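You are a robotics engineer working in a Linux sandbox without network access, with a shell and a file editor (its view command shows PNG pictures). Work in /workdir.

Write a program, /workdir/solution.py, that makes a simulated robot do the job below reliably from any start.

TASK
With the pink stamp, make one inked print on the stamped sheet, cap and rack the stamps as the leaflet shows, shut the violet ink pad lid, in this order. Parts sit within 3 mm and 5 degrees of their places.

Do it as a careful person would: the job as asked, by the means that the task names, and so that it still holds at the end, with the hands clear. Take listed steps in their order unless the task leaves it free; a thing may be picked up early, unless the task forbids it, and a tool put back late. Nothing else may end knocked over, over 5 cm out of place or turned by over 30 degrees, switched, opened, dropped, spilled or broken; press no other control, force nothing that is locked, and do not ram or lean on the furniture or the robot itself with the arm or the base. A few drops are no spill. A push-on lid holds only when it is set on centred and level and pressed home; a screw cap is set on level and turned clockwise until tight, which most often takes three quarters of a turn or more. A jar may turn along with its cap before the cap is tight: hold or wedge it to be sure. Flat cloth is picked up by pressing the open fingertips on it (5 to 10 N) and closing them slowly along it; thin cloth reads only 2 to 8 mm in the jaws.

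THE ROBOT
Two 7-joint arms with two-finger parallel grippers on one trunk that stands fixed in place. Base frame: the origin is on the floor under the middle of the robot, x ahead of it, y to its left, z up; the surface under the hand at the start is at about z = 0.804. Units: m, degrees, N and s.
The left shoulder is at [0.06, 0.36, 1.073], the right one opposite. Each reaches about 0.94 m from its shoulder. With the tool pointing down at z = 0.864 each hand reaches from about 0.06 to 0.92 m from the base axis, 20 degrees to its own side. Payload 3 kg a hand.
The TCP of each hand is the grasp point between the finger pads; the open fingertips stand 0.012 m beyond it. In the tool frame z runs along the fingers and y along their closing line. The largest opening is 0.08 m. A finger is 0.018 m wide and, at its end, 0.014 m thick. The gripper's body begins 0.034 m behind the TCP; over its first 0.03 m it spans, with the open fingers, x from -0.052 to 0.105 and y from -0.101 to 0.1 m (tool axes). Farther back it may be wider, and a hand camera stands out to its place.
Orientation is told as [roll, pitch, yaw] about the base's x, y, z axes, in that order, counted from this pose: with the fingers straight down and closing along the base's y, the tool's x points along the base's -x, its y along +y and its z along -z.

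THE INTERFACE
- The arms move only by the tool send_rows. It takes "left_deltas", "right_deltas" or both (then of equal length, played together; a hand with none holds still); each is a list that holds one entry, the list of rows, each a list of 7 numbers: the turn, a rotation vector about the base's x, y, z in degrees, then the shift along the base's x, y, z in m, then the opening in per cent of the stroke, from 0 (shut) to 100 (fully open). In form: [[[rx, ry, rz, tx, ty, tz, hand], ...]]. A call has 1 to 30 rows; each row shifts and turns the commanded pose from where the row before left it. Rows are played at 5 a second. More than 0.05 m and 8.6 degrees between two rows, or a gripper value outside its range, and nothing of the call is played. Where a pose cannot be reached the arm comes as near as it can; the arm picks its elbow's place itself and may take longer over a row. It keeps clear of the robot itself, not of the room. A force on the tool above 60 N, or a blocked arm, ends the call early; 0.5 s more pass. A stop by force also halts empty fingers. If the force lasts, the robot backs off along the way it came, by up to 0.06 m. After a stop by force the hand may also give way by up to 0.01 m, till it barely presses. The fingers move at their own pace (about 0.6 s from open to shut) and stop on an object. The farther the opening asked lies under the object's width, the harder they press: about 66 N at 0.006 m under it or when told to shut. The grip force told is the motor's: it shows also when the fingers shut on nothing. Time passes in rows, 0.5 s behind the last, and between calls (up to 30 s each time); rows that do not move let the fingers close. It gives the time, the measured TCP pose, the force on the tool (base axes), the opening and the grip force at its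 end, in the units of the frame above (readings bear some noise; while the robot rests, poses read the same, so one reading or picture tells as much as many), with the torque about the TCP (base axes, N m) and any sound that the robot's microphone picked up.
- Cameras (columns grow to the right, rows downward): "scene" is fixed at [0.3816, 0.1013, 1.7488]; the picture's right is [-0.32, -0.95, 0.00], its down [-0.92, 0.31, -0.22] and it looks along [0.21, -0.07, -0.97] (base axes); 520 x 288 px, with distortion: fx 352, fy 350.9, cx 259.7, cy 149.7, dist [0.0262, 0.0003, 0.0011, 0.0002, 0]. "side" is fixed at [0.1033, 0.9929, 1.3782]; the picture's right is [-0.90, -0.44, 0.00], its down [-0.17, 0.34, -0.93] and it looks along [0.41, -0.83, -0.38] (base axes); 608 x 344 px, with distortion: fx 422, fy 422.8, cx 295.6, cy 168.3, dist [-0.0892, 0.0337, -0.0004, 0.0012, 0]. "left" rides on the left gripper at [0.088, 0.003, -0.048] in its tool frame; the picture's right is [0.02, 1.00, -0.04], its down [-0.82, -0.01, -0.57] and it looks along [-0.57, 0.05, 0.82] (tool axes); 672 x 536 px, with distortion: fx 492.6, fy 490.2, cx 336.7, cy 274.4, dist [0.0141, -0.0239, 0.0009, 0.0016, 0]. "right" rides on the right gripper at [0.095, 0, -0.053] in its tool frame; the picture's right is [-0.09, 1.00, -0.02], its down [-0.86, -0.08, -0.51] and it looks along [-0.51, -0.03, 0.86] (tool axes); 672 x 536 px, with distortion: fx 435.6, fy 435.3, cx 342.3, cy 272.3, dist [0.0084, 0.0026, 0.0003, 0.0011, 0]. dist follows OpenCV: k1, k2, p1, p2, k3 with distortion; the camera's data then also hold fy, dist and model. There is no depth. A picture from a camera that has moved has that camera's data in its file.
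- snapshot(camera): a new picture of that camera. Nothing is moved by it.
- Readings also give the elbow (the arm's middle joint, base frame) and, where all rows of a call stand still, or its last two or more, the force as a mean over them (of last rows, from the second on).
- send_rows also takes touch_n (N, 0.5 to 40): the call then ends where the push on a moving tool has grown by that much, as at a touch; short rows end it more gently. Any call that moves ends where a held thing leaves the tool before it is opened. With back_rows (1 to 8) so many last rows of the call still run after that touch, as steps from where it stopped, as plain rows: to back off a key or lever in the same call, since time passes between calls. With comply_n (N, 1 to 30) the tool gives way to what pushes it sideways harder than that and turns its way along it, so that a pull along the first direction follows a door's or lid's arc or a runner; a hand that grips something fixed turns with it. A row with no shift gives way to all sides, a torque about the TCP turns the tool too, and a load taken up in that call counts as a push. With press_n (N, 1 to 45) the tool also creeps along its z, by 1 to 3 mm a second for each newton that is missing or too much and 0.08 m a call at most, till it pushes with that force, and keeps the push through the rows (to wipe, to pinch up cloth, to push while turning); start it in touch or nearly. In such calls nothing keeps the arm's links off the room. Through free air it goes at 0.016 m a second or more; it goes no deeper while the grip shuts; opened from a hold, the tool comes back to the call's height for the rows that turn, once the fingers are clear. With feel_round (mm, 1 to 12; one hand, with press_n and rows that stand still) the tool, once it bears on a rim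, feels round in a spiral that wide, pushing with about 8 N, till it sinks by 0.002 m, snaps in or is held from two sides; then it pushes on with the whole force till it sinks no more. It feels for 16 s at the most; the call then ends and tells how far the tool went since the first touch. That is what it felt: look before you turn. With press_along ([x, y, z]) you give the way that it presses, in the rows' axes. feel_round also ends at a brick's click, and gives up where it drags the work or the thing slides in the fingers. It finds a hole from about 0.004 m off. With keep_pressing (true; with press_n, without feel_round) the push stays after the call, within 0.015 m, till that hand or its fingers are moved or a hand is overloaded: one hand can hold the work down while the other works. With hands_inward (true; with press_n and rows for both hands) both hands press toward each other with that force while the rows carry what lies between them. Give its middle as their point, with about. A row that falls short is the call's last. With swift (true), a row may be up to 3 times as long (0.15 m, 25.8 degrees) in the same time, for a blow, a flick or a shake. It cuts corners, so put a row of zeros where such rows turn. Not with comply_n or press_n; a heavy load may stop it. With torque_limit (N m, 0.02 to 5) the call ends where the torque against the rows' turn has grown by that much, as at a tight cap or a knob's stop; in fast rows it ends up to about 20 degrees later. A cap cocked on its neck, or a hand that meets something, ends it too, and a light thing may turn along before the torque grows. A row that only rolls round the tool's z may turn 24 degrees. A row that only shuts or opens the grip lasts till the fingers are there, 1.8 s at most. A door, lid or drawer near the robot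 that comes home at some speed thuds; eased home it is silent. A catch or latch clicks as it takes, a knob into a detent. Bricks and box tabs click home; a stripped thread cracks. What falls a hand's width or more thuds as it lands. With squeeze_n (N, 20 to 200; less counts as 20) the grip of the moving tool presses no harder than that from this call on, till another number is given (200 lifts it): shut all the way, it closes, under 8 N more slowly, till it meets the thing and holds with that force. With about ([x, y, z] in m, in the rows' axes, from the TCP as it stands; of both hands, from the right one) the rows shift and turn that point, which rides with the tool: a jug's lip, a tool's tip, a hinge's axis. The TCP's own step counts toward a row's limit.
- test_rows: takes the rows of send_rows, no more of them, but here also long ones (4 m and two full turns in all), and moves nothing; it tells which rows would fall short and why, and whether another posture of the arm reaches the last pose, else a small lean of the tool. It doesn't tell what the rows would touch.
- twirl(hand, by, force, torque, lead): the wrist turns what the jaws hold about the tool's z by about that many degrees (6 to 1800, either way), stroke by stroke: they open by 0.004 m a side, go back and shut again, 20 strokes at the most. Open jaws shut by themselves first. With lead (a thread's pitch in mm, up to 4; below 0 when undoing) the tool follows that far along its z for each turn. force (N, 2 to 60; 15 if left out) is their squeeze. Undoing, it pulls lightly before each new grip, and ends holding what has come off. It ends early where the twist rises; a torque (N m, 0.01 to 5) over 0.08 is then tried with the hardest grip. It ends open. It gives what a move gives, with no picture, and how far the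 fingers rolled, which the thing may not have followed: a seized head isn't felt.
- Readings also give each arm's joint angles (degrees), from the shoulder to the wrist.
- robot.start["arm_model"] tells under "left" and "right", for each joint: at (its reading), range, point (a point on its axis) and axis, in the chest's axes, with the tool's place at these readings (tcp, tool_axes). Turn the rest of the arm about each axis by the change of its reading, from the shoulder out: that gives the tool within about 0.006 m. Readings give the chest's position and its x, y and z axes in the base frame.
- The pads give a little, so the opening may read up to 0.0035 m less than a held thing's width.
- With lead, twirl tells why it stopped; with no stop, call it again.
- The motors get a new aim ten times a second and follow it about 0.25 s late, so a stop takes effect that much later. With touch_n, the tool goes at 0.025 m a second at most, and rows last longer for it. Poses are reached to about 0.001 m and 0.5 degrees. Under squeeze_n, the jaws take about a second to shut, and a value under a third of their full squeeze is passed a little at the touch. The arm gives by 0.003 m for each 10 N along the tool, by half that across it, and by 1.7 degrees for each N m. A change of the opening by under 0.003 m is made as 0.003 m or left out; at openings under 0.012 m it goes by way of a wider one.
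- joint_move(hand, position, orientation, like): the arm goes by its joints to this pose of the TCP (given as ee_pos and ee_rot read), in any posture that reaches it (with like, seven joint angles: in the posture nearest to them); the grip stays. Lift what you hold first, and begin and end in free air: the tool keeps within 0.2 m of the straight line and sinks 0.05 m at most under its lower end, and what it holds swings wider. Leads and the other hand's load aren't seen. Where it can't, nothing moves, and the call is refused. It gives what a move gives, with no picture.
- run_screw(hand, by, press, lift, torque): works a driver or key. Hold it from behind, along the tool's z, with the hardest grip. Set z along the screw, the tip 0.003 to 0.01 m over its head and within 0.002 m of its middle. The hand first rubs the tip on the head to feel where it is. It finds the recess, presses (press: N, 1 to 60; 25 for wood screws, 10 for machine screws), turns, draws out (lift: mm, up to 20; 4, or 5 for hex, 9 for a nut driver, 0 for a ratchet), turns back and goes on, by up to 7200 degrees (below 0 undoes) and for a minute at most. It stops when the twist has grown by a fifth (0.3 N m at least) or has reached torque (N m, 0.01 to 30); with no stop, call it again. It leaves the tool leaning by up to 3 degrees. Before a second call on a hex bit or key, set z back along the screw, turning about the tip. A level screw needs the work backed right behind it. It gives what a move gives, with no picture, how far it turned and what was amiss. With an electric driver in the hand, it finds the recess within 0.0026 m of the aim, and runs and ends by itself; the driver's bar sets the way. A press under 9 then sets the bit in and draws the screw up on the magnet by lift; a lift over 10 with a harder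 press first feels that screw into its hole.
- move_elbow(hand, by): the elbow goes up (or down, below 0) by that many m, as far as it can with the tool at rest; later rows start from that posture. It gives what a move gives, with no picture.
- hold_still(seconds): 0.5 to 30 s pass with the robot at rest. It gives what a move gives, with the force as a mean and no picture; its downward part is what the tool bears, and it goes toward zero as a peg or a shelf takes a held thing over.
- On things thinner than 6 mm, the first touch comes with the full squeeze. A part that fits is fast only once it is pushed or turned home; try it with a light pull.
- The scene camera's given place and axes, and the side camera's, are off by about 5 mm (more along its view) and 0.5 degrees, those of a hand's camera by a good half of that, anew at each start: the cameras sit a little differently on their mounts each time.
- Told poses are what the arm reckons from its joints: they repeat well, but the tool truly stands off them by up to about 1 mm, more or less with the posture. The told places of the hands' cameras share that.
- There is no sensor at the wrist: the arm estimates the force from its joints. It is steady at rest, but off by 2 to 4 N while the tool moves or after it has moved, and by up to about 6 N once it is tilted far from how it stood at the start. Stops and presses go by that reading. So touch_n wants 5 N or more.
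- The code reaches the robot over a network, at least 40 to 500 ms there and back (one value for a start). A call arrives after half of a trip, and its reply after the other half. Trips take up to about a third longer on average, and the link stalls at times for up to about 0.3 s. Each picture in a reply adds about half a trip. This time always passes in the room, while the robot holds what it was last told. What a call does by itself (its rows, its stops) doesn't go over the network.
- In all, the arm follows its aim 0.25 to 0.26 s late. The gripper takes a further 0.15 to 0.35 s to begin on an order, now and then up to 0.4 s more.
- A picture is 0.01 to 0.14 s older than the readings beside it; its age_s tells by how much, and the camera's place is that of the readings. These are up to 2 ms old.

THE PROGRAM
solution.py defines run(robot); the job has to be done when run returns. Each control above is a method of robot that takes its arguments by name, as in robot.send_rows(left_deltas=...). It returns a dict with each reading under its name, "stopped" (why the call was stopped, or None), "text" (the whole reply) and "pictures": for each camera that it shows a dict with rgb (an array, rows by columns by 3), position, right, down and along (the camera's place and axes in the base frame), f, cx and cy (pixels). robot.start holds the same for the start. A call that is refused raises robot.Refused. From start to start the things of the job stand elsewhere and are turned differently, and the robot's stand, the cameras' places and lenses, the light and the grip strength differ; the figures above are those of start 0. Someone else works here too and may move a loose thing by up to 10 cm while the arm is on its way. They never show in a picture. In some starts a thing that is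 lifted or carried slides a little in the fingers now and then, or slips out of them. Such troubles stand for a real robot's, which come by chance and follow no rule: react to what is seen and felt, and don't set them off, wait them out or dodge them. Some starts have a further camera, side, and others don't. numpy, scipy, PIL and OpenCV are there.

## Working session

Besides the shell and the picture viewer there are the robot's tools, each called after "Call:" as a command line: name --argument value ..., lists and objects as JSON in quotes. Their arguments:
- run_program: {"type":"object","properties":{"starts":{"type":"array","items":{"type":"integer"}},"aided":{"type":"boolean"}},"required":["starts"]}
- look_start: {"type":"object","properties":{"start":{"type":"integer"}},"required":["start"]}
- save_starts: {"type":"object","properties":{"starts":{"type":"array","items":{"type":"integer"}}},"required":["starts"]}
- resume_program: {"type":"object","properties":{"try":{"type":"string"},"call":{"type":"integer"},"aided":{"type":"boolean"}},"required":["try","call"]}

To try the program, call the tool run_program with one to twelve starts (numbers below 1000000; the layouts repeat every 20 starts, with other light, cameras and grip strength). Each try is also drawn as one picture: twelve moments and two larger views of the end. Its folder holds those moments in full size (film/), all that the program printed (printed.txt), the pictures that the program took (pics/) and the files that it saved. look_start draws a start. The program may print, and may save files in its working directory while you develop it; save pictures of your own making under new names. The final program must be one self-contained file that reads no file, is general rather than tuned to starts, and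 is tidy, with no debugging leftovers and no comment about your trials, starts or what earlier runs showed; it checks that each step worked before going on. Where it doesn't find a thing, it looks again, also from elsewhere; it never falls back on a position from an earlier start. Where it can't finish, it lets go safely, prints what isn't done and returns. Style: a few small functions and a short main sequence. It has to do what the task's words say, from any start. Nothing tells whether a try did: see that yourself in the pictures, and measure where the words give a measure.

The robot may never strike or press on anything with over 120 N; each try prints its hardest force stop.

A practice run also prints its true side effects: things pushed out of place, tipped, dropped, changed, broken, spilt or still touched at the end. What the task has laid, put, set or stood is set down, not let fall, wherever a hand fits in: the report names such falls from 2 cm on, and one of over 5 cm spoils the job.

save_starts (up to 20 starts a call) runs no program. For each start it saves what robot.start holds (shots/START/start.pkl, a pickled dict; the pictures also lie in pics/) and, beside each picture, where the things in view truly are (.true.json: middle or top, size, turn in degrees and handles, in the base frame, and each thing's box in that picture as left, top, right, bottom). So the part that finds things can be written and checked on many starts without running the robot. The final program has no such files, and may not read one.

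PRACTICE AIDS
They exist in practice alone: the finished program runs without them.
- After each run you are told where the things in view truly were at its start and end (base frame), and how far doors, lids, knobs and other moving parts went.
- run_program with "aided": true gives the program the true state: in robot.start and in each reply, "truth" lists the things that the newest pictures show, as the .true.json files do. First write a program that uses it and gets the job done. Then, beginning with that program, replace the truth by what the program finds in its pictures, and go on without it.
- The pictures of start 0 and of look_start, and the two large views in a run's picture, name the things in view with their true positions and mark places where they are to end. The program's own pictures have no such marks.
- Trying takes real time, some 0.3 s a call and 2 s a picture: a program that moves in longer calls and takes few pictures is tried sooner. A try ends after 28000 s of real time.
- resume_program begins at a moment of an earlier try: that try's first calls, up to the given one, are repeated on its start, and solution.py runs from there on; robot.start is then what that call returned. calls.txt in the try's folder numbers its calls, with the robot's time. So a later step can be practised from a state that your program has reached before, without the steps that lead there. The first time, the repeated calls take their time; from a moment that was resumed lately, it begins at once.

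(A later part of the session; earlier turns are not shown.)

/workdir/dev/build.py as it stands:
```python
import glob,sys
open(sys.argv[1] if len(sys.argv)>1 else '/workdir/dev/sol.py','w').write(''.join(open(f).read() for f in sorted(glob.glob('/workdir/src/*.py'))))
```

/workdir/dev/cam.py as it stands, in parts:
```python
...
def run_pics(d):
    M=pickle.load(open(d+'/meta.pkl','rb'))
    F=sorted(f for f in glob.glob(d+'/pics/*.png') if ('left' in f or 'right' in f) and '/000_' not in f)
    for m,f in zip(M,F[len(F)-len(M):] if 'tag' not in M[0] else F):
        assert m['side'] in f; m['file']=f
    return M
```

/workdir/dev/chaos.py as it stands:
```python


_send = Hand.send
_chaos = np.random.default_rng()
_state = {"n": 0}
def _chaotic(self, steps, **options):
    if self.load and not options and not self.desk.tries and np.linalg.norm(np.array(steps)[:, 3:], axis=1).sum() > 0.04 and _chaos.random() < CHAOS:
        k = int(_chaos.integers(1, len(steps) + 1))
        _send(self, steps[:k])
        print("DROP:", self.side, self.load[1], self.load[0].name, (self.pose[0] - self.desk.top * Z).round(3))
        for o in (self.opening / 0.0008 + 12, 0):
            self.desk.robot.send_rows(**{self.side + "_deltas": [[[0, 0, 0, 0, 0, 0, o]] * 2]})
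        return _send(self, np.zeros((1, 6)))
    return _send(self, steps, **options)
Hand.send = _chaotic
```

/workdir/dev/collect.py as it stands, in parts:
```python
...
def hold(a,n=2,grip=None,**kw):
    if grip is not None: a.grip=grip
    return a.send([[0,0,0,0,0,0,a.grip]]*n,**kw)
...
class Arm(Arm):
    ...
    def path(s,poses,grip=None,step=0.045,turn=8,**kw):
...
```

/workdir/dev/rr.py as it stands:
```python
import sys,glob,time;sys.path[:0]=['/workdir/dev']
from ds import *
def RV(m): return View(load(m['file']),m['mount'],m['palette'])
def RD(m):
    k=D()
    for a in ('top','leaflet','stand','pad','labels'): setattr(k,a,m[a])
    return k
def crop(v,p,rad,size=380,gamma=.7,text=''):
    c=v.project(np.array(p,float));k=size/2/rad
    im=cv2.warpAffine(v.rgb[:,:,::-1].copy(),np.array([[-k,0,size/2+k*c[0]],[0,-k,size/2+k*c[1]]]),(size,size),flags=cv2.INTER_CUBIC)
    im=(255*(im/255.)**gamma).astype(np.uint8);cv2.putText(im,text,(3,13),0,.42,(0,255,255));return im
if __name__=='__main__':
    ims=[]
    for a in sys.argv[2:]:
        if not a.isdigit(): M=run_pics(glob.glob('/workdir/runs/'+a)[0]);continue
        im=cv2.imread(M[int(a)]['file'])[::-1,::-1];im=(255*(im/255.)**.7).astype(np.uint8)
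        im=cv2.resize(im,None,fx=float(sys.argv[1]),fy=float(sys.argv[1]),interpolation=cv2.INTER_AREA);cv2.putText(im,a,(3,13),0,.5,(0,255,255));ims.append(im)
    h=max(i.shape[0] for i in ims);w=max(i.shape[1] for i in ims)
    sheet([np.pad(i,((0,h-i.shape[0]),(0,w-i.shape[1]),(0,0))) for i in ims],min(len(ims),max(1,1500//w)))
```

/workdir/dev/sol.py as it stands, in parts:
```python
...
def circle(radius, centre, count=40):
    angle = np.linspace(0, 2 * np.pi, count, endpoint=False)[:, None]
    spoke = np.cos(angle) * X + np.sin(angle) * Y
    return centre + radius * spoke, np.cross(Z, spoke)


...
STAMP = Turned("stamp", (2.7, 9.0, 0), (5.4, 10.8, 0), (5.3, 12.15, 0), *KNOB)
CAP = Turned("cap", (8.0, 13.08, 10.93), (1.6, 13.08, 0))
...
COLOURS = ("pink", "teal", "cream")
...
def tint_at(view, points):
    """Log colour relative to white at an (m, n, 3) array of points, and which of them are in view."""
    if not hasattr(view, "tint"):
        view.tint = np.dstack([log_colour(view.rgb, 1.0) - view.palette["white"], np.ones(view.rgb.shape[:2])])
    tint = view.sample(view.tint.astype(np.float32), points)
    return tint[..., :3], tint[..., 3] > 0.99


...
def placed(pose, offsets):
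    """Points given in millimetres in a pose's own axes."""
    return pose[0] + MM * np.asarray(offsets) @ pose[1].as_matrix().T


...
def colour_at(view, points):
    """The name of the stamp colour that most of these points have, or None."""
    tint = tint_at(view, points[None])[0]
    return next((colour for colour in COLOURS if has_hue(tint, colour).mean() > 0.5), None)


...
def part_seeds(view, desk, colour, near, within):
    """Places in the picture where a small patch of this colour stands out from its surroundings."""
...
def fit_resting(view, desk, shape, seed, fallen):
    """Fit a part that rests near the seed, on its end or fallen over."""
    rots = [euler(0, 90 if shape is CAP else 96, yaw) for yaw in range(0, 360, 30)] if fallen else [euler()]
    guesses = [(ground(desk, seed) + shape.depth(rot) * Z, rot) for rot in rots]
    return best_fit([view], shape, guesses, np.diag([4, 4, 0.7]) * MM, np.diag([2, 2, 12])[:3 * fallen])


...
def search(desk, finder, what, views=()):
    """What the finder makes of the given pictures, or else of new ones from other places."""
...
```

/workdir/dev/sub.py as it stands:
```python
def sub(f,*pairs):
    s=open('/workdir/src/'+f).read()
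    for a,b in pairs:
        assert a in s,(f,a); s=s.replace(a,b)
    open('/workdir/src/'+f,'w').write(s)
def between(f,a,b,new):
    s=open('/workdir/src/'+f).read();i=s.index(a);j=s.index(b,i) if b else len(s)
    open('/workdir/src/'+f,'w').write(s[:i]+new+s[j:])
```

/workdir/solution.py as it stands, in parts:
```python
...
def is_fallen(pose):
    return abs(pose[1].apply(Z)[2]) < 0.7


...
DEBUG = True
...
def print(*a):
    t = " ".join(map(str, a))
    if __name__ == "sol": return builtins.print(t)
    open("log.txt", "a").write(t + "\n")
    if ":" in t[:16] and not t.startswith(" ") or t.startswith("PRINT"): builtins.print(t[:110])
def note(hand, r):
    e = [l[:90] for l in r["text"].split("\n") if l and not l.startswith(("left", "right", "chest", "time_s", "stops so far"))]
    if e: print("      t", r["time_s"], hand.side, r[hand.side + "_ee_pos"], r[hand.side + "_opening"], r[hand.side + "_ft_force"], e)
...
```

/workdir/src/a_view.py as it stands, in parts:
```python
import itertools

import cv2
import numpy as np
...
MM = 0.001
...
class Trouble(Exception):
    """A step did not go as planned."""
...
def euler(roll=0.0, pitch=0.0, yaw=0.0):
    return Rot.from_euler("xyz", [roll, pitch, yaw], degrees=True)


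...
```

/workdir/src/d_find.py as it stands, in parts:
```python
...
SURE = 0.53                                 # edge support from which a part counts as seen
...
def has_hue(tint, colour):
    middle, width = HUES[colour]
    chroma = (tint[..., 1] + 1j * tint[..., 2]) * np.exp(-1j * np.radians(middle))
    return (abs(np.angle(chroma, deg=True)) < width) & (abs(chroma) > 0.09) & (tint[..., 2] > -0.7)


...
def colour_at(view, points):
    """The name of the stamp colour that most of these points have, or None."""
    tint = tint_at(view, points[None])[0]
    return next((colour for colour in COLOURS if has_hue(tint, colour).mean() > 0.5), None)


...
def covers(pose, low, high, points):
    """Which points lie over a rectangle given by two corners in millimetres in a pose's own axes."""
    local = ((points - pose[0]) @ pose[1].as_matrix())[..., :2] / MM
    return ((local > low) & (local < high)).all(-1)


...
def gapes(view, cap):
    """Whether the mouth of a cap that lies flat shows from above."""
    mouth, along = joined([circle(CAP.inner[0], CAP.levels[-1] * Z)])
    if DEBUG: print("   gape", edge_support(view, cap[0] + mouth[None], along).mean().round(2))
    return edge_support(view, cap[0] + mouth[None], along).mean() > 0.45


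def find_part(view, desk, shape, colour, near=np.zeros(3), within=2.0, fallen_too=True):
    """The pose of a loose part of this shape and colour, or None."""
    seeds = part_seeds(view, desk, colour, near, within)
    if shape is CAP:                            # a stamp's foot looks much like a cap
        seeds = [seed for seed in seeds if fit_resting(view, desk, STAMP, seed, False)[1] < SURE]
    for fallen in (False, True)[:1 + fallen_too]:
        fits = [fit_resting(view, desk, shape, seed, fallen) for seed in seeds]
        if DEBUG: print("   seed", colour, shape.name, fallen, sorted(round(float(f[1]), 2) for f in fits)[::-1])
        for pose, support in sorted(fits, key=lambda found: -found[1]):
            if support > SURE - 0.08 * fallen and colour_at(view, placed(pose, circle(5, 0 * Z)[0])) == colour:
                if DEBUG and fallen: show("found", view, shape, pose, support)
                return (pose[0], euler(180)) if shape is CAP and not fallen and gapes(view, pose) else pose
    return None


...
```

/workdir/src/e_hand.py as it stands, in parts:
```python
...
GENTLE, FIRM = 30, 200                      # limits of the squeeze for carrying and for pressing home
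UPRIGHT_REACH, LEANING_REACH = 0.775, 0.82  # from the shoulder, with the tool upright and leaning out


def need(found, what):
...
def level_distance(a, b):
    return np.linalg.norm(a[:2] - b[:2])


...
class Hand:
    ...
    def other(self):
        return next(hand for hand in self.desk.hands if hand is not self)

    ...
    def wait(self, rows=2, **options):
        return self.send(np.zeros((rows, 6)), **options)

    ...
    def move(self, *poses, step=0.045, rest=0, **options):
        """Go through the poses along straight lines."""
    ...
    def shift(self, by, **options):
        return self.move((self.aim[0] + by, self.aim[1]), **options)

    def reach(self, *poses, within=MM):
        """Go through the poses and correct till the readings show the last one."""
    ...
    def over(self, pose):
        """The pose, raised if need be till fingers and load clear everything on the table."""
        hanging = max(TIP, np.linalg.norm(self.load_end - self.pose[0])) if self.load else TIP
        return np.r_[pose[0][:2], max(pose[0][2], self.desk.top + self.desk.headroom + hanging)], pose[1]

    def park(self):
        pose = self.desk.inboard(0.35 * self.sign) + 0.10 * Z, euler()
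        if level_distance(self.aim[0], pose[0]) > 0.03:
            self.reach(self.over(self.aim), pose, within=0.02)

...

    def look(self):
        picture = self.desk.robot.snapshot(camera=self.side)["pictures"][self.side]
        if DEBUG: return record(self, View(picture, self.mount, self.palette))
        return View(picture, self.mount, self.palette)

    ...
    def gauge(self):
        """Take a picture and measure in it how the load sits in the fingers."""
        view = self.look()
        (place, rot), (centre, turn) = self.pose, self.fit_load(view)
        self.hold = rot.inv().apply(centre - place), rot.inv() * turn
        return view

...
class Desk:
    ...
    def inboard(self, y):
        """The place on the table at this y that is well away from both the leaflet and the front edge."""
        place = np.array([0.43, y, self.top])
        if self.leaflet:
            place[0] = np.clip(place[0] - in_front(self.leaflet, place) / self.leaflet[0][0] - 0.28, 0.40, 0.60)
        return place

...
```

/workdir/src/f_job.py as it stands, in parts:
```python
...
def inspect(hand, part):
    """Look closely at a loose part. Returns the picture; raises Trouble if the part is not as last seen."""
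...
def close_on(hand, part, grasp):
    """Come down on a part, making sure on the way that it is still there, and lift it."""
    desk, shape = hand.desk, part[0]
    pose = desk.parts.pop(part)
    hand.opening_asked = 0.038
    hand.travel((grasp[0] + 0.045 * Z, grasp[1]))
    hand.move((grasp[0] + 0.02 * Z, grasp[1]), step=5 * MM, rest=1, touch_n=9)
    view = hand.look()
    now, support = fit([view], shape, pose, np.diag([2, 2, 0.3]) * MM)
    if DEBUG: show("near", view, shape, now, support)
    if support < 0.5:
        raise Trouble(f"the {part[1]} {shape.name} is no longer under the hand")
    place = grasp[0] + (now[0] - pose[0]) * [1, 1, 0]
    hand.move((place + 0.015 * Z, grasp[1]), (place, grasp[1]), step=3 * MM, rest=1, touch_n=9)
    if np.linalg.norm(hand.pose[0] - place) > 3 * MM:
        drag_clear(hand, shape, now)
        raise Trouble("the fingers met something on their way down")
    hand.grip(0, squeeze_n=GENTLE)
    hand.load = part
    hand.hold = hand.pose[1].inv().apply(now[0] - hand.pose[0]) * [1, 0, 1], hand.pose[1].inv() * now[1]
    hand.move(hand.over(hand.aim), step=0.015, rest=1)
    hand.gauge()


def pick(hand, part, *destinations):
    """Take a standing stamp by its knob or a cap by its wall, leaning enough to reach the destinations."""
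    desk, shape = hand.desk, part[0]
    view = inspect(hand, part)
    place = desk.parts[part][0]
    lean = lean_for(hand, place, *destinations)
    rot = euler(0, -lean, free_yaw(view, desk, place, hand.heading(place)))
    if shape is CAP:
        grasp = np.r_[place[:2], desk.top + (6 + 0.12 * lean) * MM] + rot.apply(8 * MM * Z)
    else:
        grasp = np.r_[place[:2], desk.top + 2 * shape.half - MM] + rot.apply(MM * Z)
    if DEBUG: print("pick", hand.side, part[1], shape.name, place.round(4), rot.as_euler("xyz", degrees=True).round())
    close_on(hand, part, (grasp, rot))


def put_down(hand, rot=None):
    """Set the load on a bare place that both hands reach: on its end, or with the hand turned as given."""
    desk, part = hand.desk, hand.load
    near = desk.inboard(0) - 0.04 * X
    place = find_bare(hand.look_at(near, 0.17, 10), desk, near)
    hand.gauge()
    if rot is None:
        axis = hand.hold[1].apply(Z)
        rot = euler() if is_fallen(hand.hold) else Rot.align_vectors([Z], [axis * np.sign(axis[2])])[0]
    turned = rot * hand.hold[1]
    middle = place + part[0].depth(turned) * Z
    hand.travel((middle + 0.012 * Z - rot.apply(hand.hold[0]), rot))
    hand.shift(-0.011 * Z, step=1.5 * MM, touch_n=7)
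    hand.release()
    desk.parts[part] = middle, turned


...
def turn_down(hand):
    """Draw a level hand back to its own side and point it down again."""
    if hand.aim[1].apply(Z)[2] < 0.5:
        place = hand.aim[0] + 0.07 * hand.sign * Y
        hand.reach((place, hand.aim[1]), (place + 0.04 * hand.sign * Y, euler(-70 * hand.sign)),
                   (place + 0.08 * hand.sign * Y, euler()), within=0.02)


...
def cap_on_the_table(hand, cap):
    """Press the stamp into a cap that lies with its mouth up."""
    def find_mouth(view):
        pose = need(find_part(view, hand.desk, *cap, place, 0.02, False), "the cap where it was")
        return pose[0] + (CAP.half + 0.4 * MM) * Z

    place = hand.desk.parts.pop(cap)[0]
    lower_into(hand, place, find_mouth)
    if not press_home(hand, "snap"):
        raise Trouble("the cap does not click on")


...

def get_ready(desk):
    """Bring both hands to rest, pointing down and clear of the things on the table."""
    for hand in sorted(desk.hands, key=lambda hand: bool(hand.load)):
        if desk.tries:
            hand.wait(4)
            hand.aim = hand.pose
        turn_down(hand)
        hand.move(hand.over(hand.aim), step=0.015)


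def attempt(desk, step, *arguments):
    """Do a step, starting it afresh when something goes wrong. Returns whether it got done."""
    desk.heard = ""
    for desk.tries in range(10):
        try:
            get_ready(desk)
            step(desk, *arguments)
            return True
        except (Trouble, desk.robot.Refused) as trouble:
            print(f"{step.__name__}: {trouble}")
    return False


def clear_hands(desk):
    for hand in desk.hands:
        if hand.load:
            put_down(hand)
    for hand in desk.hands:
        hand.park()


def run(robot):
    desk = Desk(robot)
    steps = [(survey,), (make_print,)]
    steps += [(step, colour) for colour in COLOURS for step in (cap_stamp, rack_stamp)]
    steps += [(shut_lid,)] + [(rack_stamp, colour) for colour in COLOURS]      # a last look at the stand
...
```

```bash
cd /workdir && f=runs/027_start124/log.txt; sed -n "231,261p;304,322p;334,345p;371,374p;386,393p" $f | grep -v "seed " | cut -c1-200; python dev/rr.py 0.55 027_start121 37 38 027_start120 74 75 79 027_start124 67 68 69
```

```text
pick left cream stamp [0.6463 0.116  0.8162] [  0.   0. -11.]
      look 54 left t 436.6
      near 54 [0.6461 0.1172 0.8159] s 0.07 
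cap_stamp: the cream stamp is no longer under the hand
      look 55 left t 445.7
      look 56 left t 448.9
pick left cream stamp [0.6462 0.2096 0.816 ] [ 0.  0. -7.]
      look 57 left t 454.9
      near 57 [0.6466 0.2099 0.8161] s 0.89 
      t 460.6 left [0.6468, 0.211, 0.8816] 0.0044 [0.6, 0.7, 0.0] ['stopped in row 5 (left hand): the held thing left the tool; the commanded pose is now the ']
cap_stamp: the left hand lost what it held
      look 58 left t 468.8
      look 59 left t 471.7
pick left cream stamp [0.6467 0.2106 0.8162] [ 0.  0. -7.]
      look 60 left t 478.5
      near 60 [0.6465 0.2105 0.816 ] s 0.88 
      look 61 left t 485.3
       free 0.3 0.56
      load 61 [0.646  0.2101 0.8775] s 0.56 [ -0.1  -0.1 -15.8] [ 0.1 -0. ] o16.0
   short right [0.528 0.195 0.902] [ 0.0075 -0.0117 -0.0017]
   short right [0.528 0.195 0.902] [ 0.0061 -0.006   0.0015]
      t 497.3 right [0.5318, 0.1933, 0.9038] 0.0452 [0.7, -1.4, 1.2] ['stopped in row 2 (left hand): the force on the tool passed its limit at 67 N (the readings']
cap_stamp: the right arm was stopped: stopped in row 2 (left hand): the force on the tool passed its limit at 67 N (the readings are from after the stop) (hand on the other arm); the commanded pose is
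   short right [0.528 0.195 0.902] [ 0.0031 -0.002   0.0012]
      look 62 right t 505.4
   gape 0.03
stand_up left cream capped stamp [0.5453 0.0854 0.8102] [ 0.    0.99 -0.1 ] -90 0
      look 70 left t 604.2
      near 70 [0.545  0.0695 0.811 ] s 0.69 
      look 71 left t 610.7
       free 2.4 0.53
      load 71 [0.545  0.0696 0.8905] s 0.53 [14.5 -0.1 -2.3] [-57.   -0.2] o16.0
      look 72 left t 614.7
      look 73 left t 614.7
       free 2.4 0.57
      load 73 [ 5.188e-01 -2.000e-04  8.813e-01] s 0.57 [12.  -0.1 -0.8] [-57.   -0.2] o16.0
      t 621.0 left [0.4848, -0.0121, 0.8138] 0.016 [0.2, 0.3, 1.6] ['stopped in row 8 (left hand): the force on the tool changed by as much as was asked; the c']
      look 74 left t 628.7
      found 74 [0.487  0.0013 0.8136] s 0.67 
stand_up left cream capped stamp [ 0.4843 -0.0099  0.8125] [-0.24 -0.97 -0.1 ] 76 0
      look 75 left t 639.7
      near 75 [ 0.4876 -0.0014  0.8124] s 0.45 
rack_stamp: the cream capped stamp is no longer under the hand
stand_up left cream capped stamp [ 0.4839 -0.0134  0.8113] [-0.23 -0.97 -0.1 ] 76 180
      look 79 left t 673.6
      near 79 [0.4882 0.001  0.8116] s 0.60 
      look 80 left t 680.0
       free 2.7 0.59
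      load 80 [0.4887 0.0009 0.8884] s 0.59 [-14.7   0.6  -4.5] [57.  0.] o16.2
      look 81 left t 684.2
      look 82 left t 684.2
       free 1.2 0.69
      load 82 [0.4917 0.0013 0.8828] s 0.69 [-14.7   0.6  -4.7] [57.  0.] o16.2
      t 687.6 left [0.472, -0.0545, 0.8934] 0.0104 [-0.2, 0.1, 0.7] ['stopped in row 13 (left hand): the held thing left the tool; the commanded pose is now the']
rack_stamp: the left hand lost what it held
stand_up left cream capped stamp [ 0.4879 -0.0231  0.8114] [-0.28 -0.95 -0.13] 73 0
      look 91 left t 754.2
      near 91 [ 0.4915 -0.0117  0.8121] s 0.40 
rack_stamp: the cream capped stamp is no longer under the hand
stand_up right cream capped stamp [ 0.4865 -0.027   0.8104] [-0.34 -0.94 -0.06] 70 0
      look 95 right t 788.7
      near 95 [ 0.4927 -0.012   0.8108] s 0.78 
      look 96 right t 794.9
       free 1.9 0.53
      load 96 [ 0.493  -0.0101  0.8876] s 0.53 [17.2 -0.7 -5.8] [-57.2   0. ] o16.2
      t 797.9 right [0.5002, 0.0096, 0.8872] 0.0044 [0.2, 0.7, -1.9] ['stopped in row 12 (right hand): the held thing left the tool; the commanded pose is now th']
rack_stamp: the right hand lost what it held
```

View /workdir/v/a.png

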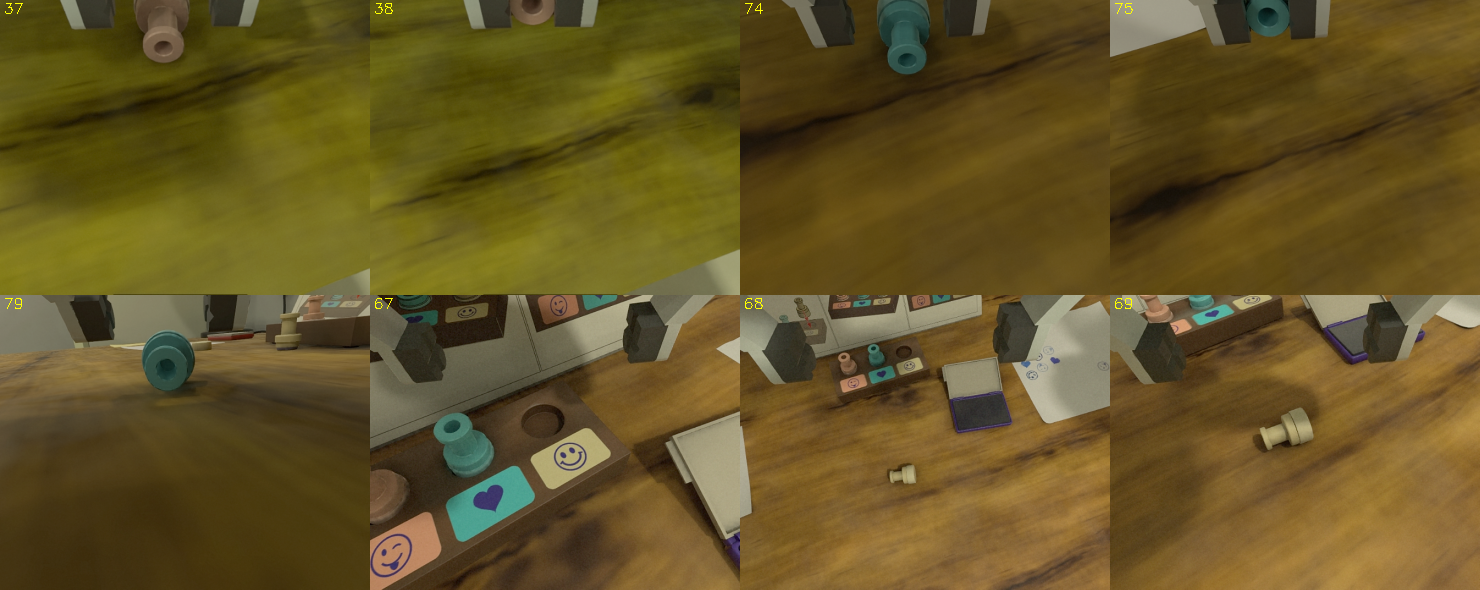

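```bash
cd /workdir && python - <<'E'
import sys;sys.path[:0]=['dev']
from sub import *
sub('a_view.py',('import itertools\n','import itertools\nfrom contextlib import suppress\n'))
between('e_hand.py','    def park(self','    def look(self','''    def park(self, busy=np.zeros(3)):
        """Wait on the hand's own side, clear of the other hand and of where that is going."""
        extra = max(0, self.sign * busy[1] - 0.06, self.sign * self.other.aim[0][1] - 0.06)
        pose = self.desk.inboard(0.35 * self.sign) + extra * (self.sign * Y - 0.35 * X) + 0.11 * Z, euler()
        if level_distance(self.aim[0], pose[0]) > 0.03:
            self.reach(self.over(self.aim), pose, within=0.03)
        if abs(self.desk.reading[self.side + "_joint angles"][2] - POSTURE[2]) > 20:
            if DEBUG: print("   posture", self.side, self.desk.reading[self.side + "_joint angles"], self.desk.reading["time_s"])
            with suppress(self.desk.robot.Refused):
                self.desk.reading = self.desk.robot.joint_move(hand=self.side, position=pose[0].tolist(),
                                                               orientation=[0, 0, 0], like=POSTURE)
                self.aim = self.pose
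                if DEBUG: print("   ->", self.desk.reading[self.side + "_joint angles"], self.desk.reading["time_s"], (self.pose[0] - pose[0]).round(4)), note(self, self.desk.reading)

    def travel(self, pose, within=MM):
        """Get the other arm out of the way, then go up, across and down to the pose."""
        self.other.park(pose[0])
        self.reach(self.over(self.aim), self.over(pose), pose, within=within)

''')
sub('e_hand.py',('''with the tool upright and leaning out
''','''with the tool upright and leaning out
POSTURE = [-15, 10, 15, 130, 0, 40, 0]      # joint angles with the elbow up and a little outward
'''))
sub('f_job.py',
('''    if support < 0.5:
        raise Trouble(f"the {part[1]} {shape.name} is no''','''    if support < (0.36 if is_fallen(pose) else 0.5):
        raise Trouble(f"the {part[1]} {shape.name} is no'''),
('''    hand.move(hand.over(hand.aim), step=0.015, rest=1)
    hand.gauge()
''','''    hand.move(hand.over(hand.aim), step=0.015, rest=1)
'''),
('''    close_on(hand, part, (grasp, rot))


def put_down''','''    close_on(hand, part, (grasp, rot))
    hand.gauge()


def put_down'''),
('''    hand.gauge()
    if rot is None:
        axis''','''    if rot is None:
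        with suppress(Trouble):
            hand.gauge()
        axis'''),
('''    hand.travel((middle + 0.012 * Z - rot.apply(hand.hold[0]), rot))
    hand.shift(-0.011 * Z, step=1.5 * MM, touch_n=7)''','''    hand.travel((middle + 0.016 * Z - rot.apply(hand.hold[0]), rot))
    hand.shift(-0.0155 * Z, step=1.5 * MM, touch_n=7)'''))
between('f_job.py','def get_ready','def run','''def get_ready(desk):
    """Bring both hands to rest, pointing down and clear of the things on the table."""
    for hand in sorted(desk.hands, key=lambda hand: bool(hand.load)):
        if desk.tries:
            hand.wait(4)
            hand.aim = hand.pose
        turn_down(hand)
        hand.move(hand.over(hand.aim), step=0.015)


def clear_hands(desk):
    for hand in desk.hands:
        if hand.load:
            put_down(hand)
    for hand in desk.hands:
        hand.park()


def attempt(desk, step, *arguments):
    """Do a step, anew when something goes wrong, with empty hands if that recurs. Returns whether it got done."""
    desk.heard, troubles = "", []
    for desk.tries in range(15):
        try:
            get_ready(desk)
            if desk.tries > 1 and troubles[-1] == troubles[-2]:
                clear_hands(desk)
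            step(desk, *arguments)
            return True
        except (Trouble, desk.robot.Refused) as trouble:
            troubles.append(f"{step.__name__}: {trouble}")
            print(troubles[-1])
    return False


''')
E
python dev/build.py solution.py && (echo "CHAOS = 0.13"; cat dev/chaos.py) >> solution.py && python -c "import solution" && echo ok; for r in runs/027*; do echo $r $(grep -E "^(lid |   edge)" $r/log.txt | tr -d '[]' | awk '/edge/{printf "e%s ",$2;next}{if(NR>1) printf "(%.0f) ", sqrt(($3-x)^2+($4-y)^2)*1000*(($3>x)?1:-1); printf "%s ", $2; x=$3;y=$4}'); done; f=runs/027_start122/log.txt; n=$(grep -n "cannot find the cap" $f | head -1 | cut -d: -f1); sed -n "$((n-14)),$((n+40))p" $f | grep -v "free \|creep" | cut -c1-150
```

```text
ok
runs/027_start119
runs/027_start120 178.8 (-0) 149.8 (-1) 122.7 (1) 86.2 e58.6 (7) 58.8 (4) -7.5
runs/027_start121
runs/027_start122 163.0 (2) 137.8 (-1) 102.5 (4) 85.9 e57.7 (8) 58.1 (3) -6.3
runs/027_start123 162.3 (-1) 133.9 (-2) 97.3 e58.6 (3) 62.7 (3) -6.6
runs/027_start124 161.9 (1) 132.9 (-2) 95.0 e58.2 (8) 60.0 (3) -6.1
DROP: right teal cap [ 0.584 -0.162  0.159]
cap_stamp: the right hand lost what it held
      look 37 right t 301.4
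   seed teal cap False [0.74, 0.43, 0.38]
   gape 0.49
      look 38 left t 308.0
      load 38 [0.598  0.093  0.8836] s 0.66 [ -0.2  -0.  -16.7] [2.3 0.2] o15.8
   seed teal cap False [0.66]
   gape 0.23
      look 39 left t 309.9
      load 39 [0.6003 0.091  0.8389] s 0.66 [ -0.1  -0.3 -16.3] [2.3 0.2] o15.8
   seed teal cap False [0.32]
cap_stamp: cannot find the cap where it was
      look 40 left t 318.2
   seed teal cap False [1.01, 0.4, 0.36, 0.35, 0.2]
   gape 0.15
      look 41 right t 324.8
   seed teal cap False [0.95]
   gape 0.04
pick right teal cap [0.5417 0.0353 0.8127] [ 0.  0. 20.]
      look 42 right t 329.3
      near 42 [0.5418 0.0354 0.8123] s 0.95 
      look 43 right t 335.1
      load 43 [0.5423 0.0367 0.8712] s 0.75 [ 1.1  0.8 -8. ] [0.1 0. ] o25.0
      look 44 left t 346.4
      load 44 [0.585  0.0046 0.9662] s 0.55 [  0.7   0.  -17.1] [2.3 0.2] o15.8
      look 45 right t 346.4
      load 45 [ 0.584  -0.0344  0.9658] s 0.66 [ 0.7  1.  -8. ] [ 0.1 -0. ] o25.0
      load 44 [ 0.5846 -0.0361  0.965 ] s 0.70 [ 1.5  1.5 -6.3] [ 0.1 -0. ] o25.0
      load 45 [0.5853 0.0055 0.9665] s 0.56 [  1.   -0.2 -16.2] [2.3 0.2] o15.8
   gap [ -1.29 -19.58  -1.01]
      t 361.5 left [0.5826, -0.0076, 0.9647] 0.016 [2.0, -1.5, -1.9] ['heard: snap', 'stopped in row 17 (left hand): the force on the tool changed by 
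   pushed 6.4 [-2.1, 0.9, 0.7]
   short left [0.583 0.14  0.964] [-0.0008 -0.0036  0.0009]
   short left [0.772 0.039 0.903] [-0.0018 -0.0033  0.0006]
      look 46 left t 392.0
      load 46 [0.7744 0.0394 0.8854] s 0.64 [  1.3   0.  -18.6] [2.3 0.2] o15.8
      stand 46 [0.7623 0.0349 0.829 ] s 0.83 
```

```bash
cd /workdir && grep -h "gape" runs/0{19,21,23,27}*/log.txt | awk '{print $2}' | sort -n | tr '\n' ' ' | tail -c 420; echo; grep -n -A3 -B3 -E "gape (0.[5-9]|1)" runs/0{19,21,23,27}*/log.txt | grep -v "free\|creep" | cut -c6-160 | head -70
```

```text
 0.05 0.06 0.06 0.06 0.06 0.07 0.07 0.07 0.07 0.07 0.08 0.08 0.08 0.09 0.09 0.09 0.1 0.1 0.11 0.11 0.11 0.11 0.11 0.11 0.11 0.11 0.11 0.11 0.12 0.12 0.12 0.12 0.12 0.13 0.13 0.13 0.13 0.13 0.13 0.14 0.14 0.14 0.15 0.15 0.15 0.15 0.15 0.15 0.16 0.16 0.16 0.16 0.16 0.16 0.16 0.17 0.17 0.17 0.17 0.18 0.18 0.19 0.19 0.19 0.2 0.2 0.2 0.2 0.21 0.21 0.21 0.21 0.21 0.22 0.23 0.24 0.24 0.24 0.25 0.26 0.47 0.49 0.52 0.74 0.77 
027_start120/log.txt-88-cap_stamp: the pink cap is no longer under the hand
027_start120/log.txt-89-      look 26 left t 202.6
027_start120/log.txt-90-   seed pink cap False [1.04, 0.86, 0.53, 0.28, 0.26, 0.24]
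027_start120/log.txt:91:   gape 0.74
027_start120/log.txt-92-      look 27 right t 210.7
027_start120/log.txt-94-      load 27 [0.4958 0.0799 0.8838] s 0.49 [  0.    1.2 -16.5] [0.4 0.1] o15.9
027_start120/log.txt-95-   seed pink cap False [1.01]
027_start120/log.txt:96:   gape 0.77
027_start120/log.txt-97-      look 28 right t 212.6
027_start120/log.txt-99-      load 28 [0.4976 0.0796 0.8418] s 0.52 [  0.1   1.1 -16.4] [0.4 0.1] o15.9

027_start120/log.txt-104-      load 29 [0.4975 0.0796 0.839 ] s 0.51 [  0.1   1.2 -16.5] [0.4 0.1] o15.9
027_start120/log.txt-105-   seed pink cap False [0.72]
027_start120/log.txt:106:   gape 0.52
```

```bash
cd /workdir && sed -n 64,122p runs/027_start120/log.txt | grep -v "free\|creep" | cut -c1-150; python dev/rr.py 0.55 027_start120 21 22 23 24 25 26 27 28
```

```text
      look 19 left t 143.2
   seed pink cap False [1.16, 0.3]
   gape 0.03
pick left pink cap [0.5572 0.1345 0.8101] [  0.   0. -12.]
      look 20 left t 147.9
      near 20 [0.5574 0.1345 0.8098] s 1.12 
      look 21 left t 153.9
      load 21 [0.5593 0.135  0.8698] s 0.74 [  2.5   1.  -10.6] [ 0.2 -0.3] o24.9
DROP: left pink cap [0.499 0.05  0.162]
cap_stamp: the left hand lost what it held
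      look 22 left t 176.4
   seed pink cap False [0.8, 0.45, 0.28, 0.27, 0.24]
   gape 0.19
      look 23 left t 179.9
   seed pink cap False [0.71, 0.37, 0.22, 0.2, 0.15, 0.15]
   gape 0.19
cap_stamp: the pink cap lies differently now
      look 24 left t 187.4
   seed pink cap False [0.79, 0.32, 0.27, 0.2, 0.17, 0.14]
   gape 0.13
pick left pink cap [0.6925 0.0499 0.8307] [  0.   0. -13.]
      look 25 left t 193.2
      near 25 [0.6879 0.0499 0.8304] s 0.30 
cap_stamp: the pink cap is no longer under the hand
      look 26 left t 202.6
   seed pink cap False [1.04, 0.86, 0.53, 0.28, 0.26, 0.24]
   gape 0.74
      look 27 right t 210.7
      load 27 [0.4958 0.0799 0.8838] s 0.49 [  0.    1.2 -16.5] [0.4 0.1] o15.9
   seed pink cap False [1.01]
   gape 0.77
      look 28 right t 212.6
      load 28 [0.4976 0.0796 0.8418] s 0.52 [  0.1   1.1 -16.4] [0.4 0.1] o15.9
   seed pink cap False [0.77]
   gape 0.47
      look 29 right t 214.4
      load 29 [0.4975 0.0796 0.839 ] s 0.51 [  0.1   1.2 -16.5] [0.4 0.1] o15.9
   seed pink cap False [0.72]
   gape 0.52
      t 223.8 right [0.4976, 0.0791, 0.8415] 0.0159 [-2.3, 0.3, -0.8] ['stopped in row 14 (right hand): the force on the tool changed by as much as wa
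   lowered [ 0.16  0.3  -6.54]
      t 228.5 right [0.4983, 0.0804, 0.8399] 0.0159 [-3.7, -1.5, 19.8] ['heard: snap']
   short right [0.458 0.005 0.893] [-0.0008 -0.0008 -0.0032]
      look 30 right t 237.1
      look 31 right t 237.1
      load 31 [0.4538 0.0051 0.8725] s 0.64 [ -0.1   1.  -17.4] [0.4 0.1] o15.9
   short right [ 0.432 -0.057  0.851] [-0.001  -0.0011 -0.0032]
      look 32 left t 253.3
   seed pink capped stamp False [0.89]
```

View /workdir/v/a.png

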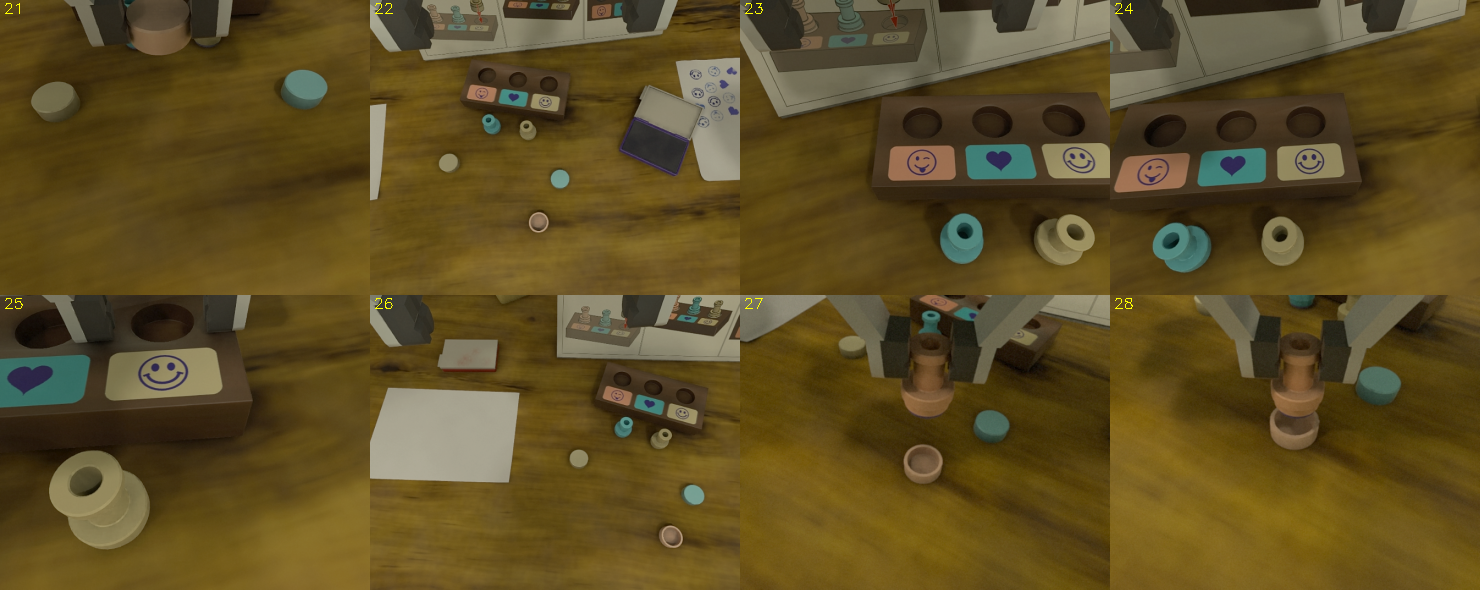

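```bash
cd /workdir && python dev/build.py && cat > dev/t_x.py <<'E'
from rr import *
import sol
sol.DEBUG=False
M=run_pics('/workdir/runs/027_start120')
for i in (22,23,24,26):
    v=RV(M[i]);d=RD(M[i]);print(i)
    for s in part_seeds(v,d,'pink',np.zeros(3),2.):
        p,sup=fit_resting(v,d,CAP,s,False);pts=placed(p,circle(5,0*Z)[0])
        print('  ',s.round(3),p[0].round(3),'cap %.2f stamp %.2f'%(sup,fit_resting(v,d,STAMP,s,False)[1]),colour_at(v,pts),np.median(tint_at(v,pts[None])[0][0],0).round(2))
E
python dev/t_x.py
```

```text
22
   [0.5   0.082 0.817] [0.498 0.08  0.811] cap 1.11 stamp 0.58 pink [-0.43  0.23 -0.15]
   [0.688 0.146 0.841] [0.688 0.153 0.833] cap 0.45 stamp 0.25 pink [-0.42  0.4  -0.06]
   [0.72  0.114 0.841] [0.722 0.113 0.833] cap 0.24 stamp 0.10 pink [-1.05  0.28 -0.26]
   [0.704 0.07  0.841] [0.709 0.067 0.833] cap 0.28 stamp 0.11 pink [-1.3   0.29 -0.32]
   [0.694 0.03  0.841] [0.695 0.022 0.833] cap 0.27 stamp 0.16 pink [-1.22  0.27 -0.3 ]
   [0.73  0.152 0.841] [0.715 0.138 0.833] cap 0.80 stamp 0.05 pink [-1.62  0.25 -0.29]
23
   [0.69  0.154 0.841] [0.69  0.155 0.834] cap 0.37 stamp 0.15 pink [-0.46  0.41 -0.2 ]
   [0.702 0.08  0.841] [0.691 0.083 0.834] cap 0.17 stamp 0.10 pink [-1.58  0.26 -0.32]
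   [0.688 0.042 0.841] [0.693 0.055 0.831] cap 0.70 stamp 0.12 pink [-1.83  0.3  -0.36]
   [0.716 0.12  0.841] [0.719 0.118 0.833] cap 0.15 stamp 0.12 pink [-1.39  0.28 -0.33]
   [0.756 0.154 0.817] [0.753 0.159 0.809] cap 0.21 stamp 0.10 pink [-1.35  0.28 -0.31]
   [0.696 0.016 0.817] [0.686 0.017 0.809] cap 0.22 stamp 0.13 pink [-1.35  0.23 -0.27]
24
   [0.686 0.14  0.841] [0.685 0.151 0.834] cap 0.32 stamp 0.17 pink [-0.44  0.4  -0.18]
   [0.71  0.18  0.817] [0.708 0.164 0.809] cap 0.27 stamp 0.09 pink [-0.47  0.4  -0.1 ]
   [0.7   0.074 0.841] [0.706 0.068 0.833] cap 0.17 stamp 0.12 pink [-1.35  0.3  -0.34]
   [0.69  0.036 0.841] [0.692 0.05  0.832] cap 0.72 stamp 0.32 pink [-1.79  0.29 -0.35]
   [0.756 0.164 0.817] [0.757 0.161 0.81 ] cap 0.20 stamp 0.07 pink [-1.38  0.26 -0.3 ]
   [0.718 0.114 0.841] [0.726 0.114 0.835] cap 0.14 stamp 0.09 pink [-1.36  0.27 -0.31]
26
   [0.5   0.084 0.817] [0.498 0.081 0.81 ] cap 1.04 stamp 0.42 pink [-0.49  0.24 -0.16]
   [0.688 0.152 0.841] [0.687 0.157 0.834] cap 0.52 stamp 0.12 pink [-0.46  0.41 -0.11]
   [0.702 0.078 0.841] [0.708 0.073 0.833] cap 0.26 stamp 0.15 pink [-1.33  0.29 -0.33]
   [0.716 0.12  0.841] [0.72  0.118 0.833] cap 0.24 stamp 0.13 pink [-1.32  0.28 -0.31]
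   [0.692 0.038 0.841] [0.691 0.053 0.833] cap 0.86 stamp 0.28 pink [-1.78  0.31 -0.35]
   [0.748 0.396 0.817] [0.752 0.397 0.809] cap 0.28 stamp 0.14 pink [-0.49  0.13 -0.09]
```

```bash
cd /workdir && cat > dev/t_x.py <<'E'
from rr import *
import sol,re
sol.DEBUG=False
from multiprocessing import Pool
def one(run):
    M=run_pics(run);L=open(run+'/log.txt').read().split('\n');out=[];seen=set();look=None
    for l in L:
        if l.startswith('      look'): look=int(l.split()[1])
        if l.startswith('pick'):
            w=l.split();key=(w[2],w[3])
            if key in seen or w[3]=='capped': continue
            seen.add(key);p=np.array(re.search(r'\[(.*?)\]',l).group(1).split(),float)
            for tag,i in (('far',10),('near',look)):
                v=RV(M[i]);d=RD(M[look]);c=fit_resting(v,d,CAP,p,False);s=fit_resting(v,d,STAMP,p,False)
                pts=placed((c if w[3]=='cap' else s)[0],circle(5,0*Z)[0])
                out.append((tag,w[2],w[3],c[1],s[1],np.median(tint_at(v,pts[None])[0][0,:,0])))
    return out
R=sum(Pool(2).map(one,sorted(glob.glob('runs/019*')+glob.glob('runs/021*')+glob.glob('runs/023*')+glob.glob('runs/027*'))),[])
for tag in ('far','near'):
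  for k in ('stamp','cap'):
    A=np.array([r[3:] for r in R if r[0]==tag and r[2]==k and max(r[3:5])>.45])
    print(tag,k,len(A),'cap',np.percentile(A[:,0],[0,50,100]).round(2),'stamp',np.percentile(A[:,1],[0,50,100]).round(2),'cap-stamp',np.percentile(A[:,0]-A[:,1],[0,50,100]).round(2))
for c in COLOURS: print(c,np.percentile([r[5] for r in R if r[1]==c and max(r[3:5])>.45],[0,2,50,100]).round(2))
E
python dev/t_x.py
```

```text
far stamp 56 cap [0.56 0.74 0.85] stamp [0.67 0.83 0.95] cap-stamp [-0.26 -0.09  0.13]
far cap 55 cap [0.78 1.01 1.13] stamp [0.28 0.37 0.43] cap-stamp [0.42 0.64 0.74]
near stamp 58 cap [0.49 0.65 0.74] stamp [0.72 0.83 0.93] cap-stamp [-0.34 -0.18 -0.04]
near cap 58 cap [0.91 1.05 1.17] stamp [0.16 0.27 0.36] cap-stamp [0.64 0.77 0.94]
pink [-1.02 -0.99 -0.37  0.07]
teal [-1.09 -0.93 -0.56  0.05]
cream [-1.03 -0.97 -0.48  0.08]
```

```bash
cd /workdir && python - <<'E'
import sys;sys.path[:0]=['dev']
from sub import *
sub('d_find.py',
('''    if shape is CAP:                            # a stamp's foot looks much like a cap
        seeds = [seed for seed in seeds if fit_resting(view, desk, STAMP, seed, False)[1] < SURE]
''','''    seeds = [seed for seed in seeds if shape is not CAP or not mimics_cap(view, desk, seed)]
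'''),
('''def find_part(''','''def mimics_cap(view, desk, seed):
    """Whether this is a label or a stamp's foot, both of which look much like a cap."""
    as_stamp, as_cap = (fit_resting(view, desk, shape, seed, False)[1] for shape in (STAMP, CAP))
    return as_stamp > max(SURE, as_cap - 0.28) or covers(desk.stand, (-70, -32), (70, 32), seed) and as_cap < 0.75


def find_part('''),
('''    return next((colour for colour in COLOURS if has_hue(tint, colour).mean() > 0.5), None)''',
'''    return next((colour for colour in COLOURS if np.mean(has_hue(tint, colour) & (tint[..., 0] > -1.4)) > 0.5), None)'''),
('along).mean() > 0.45','along).mean() > 0.5'))
sub('f_job.py',('''    place = hand.desk.parts.pop(cap)[0]
''','''    inspect(hand, cap)
    place = hand.desk.parts.pop(cap)[0]
'''))
E
python dev/build.py solution.py && (echo "CHAOS = 0.13"; cat dev/chaos.py) >> solution.py && python -c "import solution" && echo ok
```

```text
ok
```

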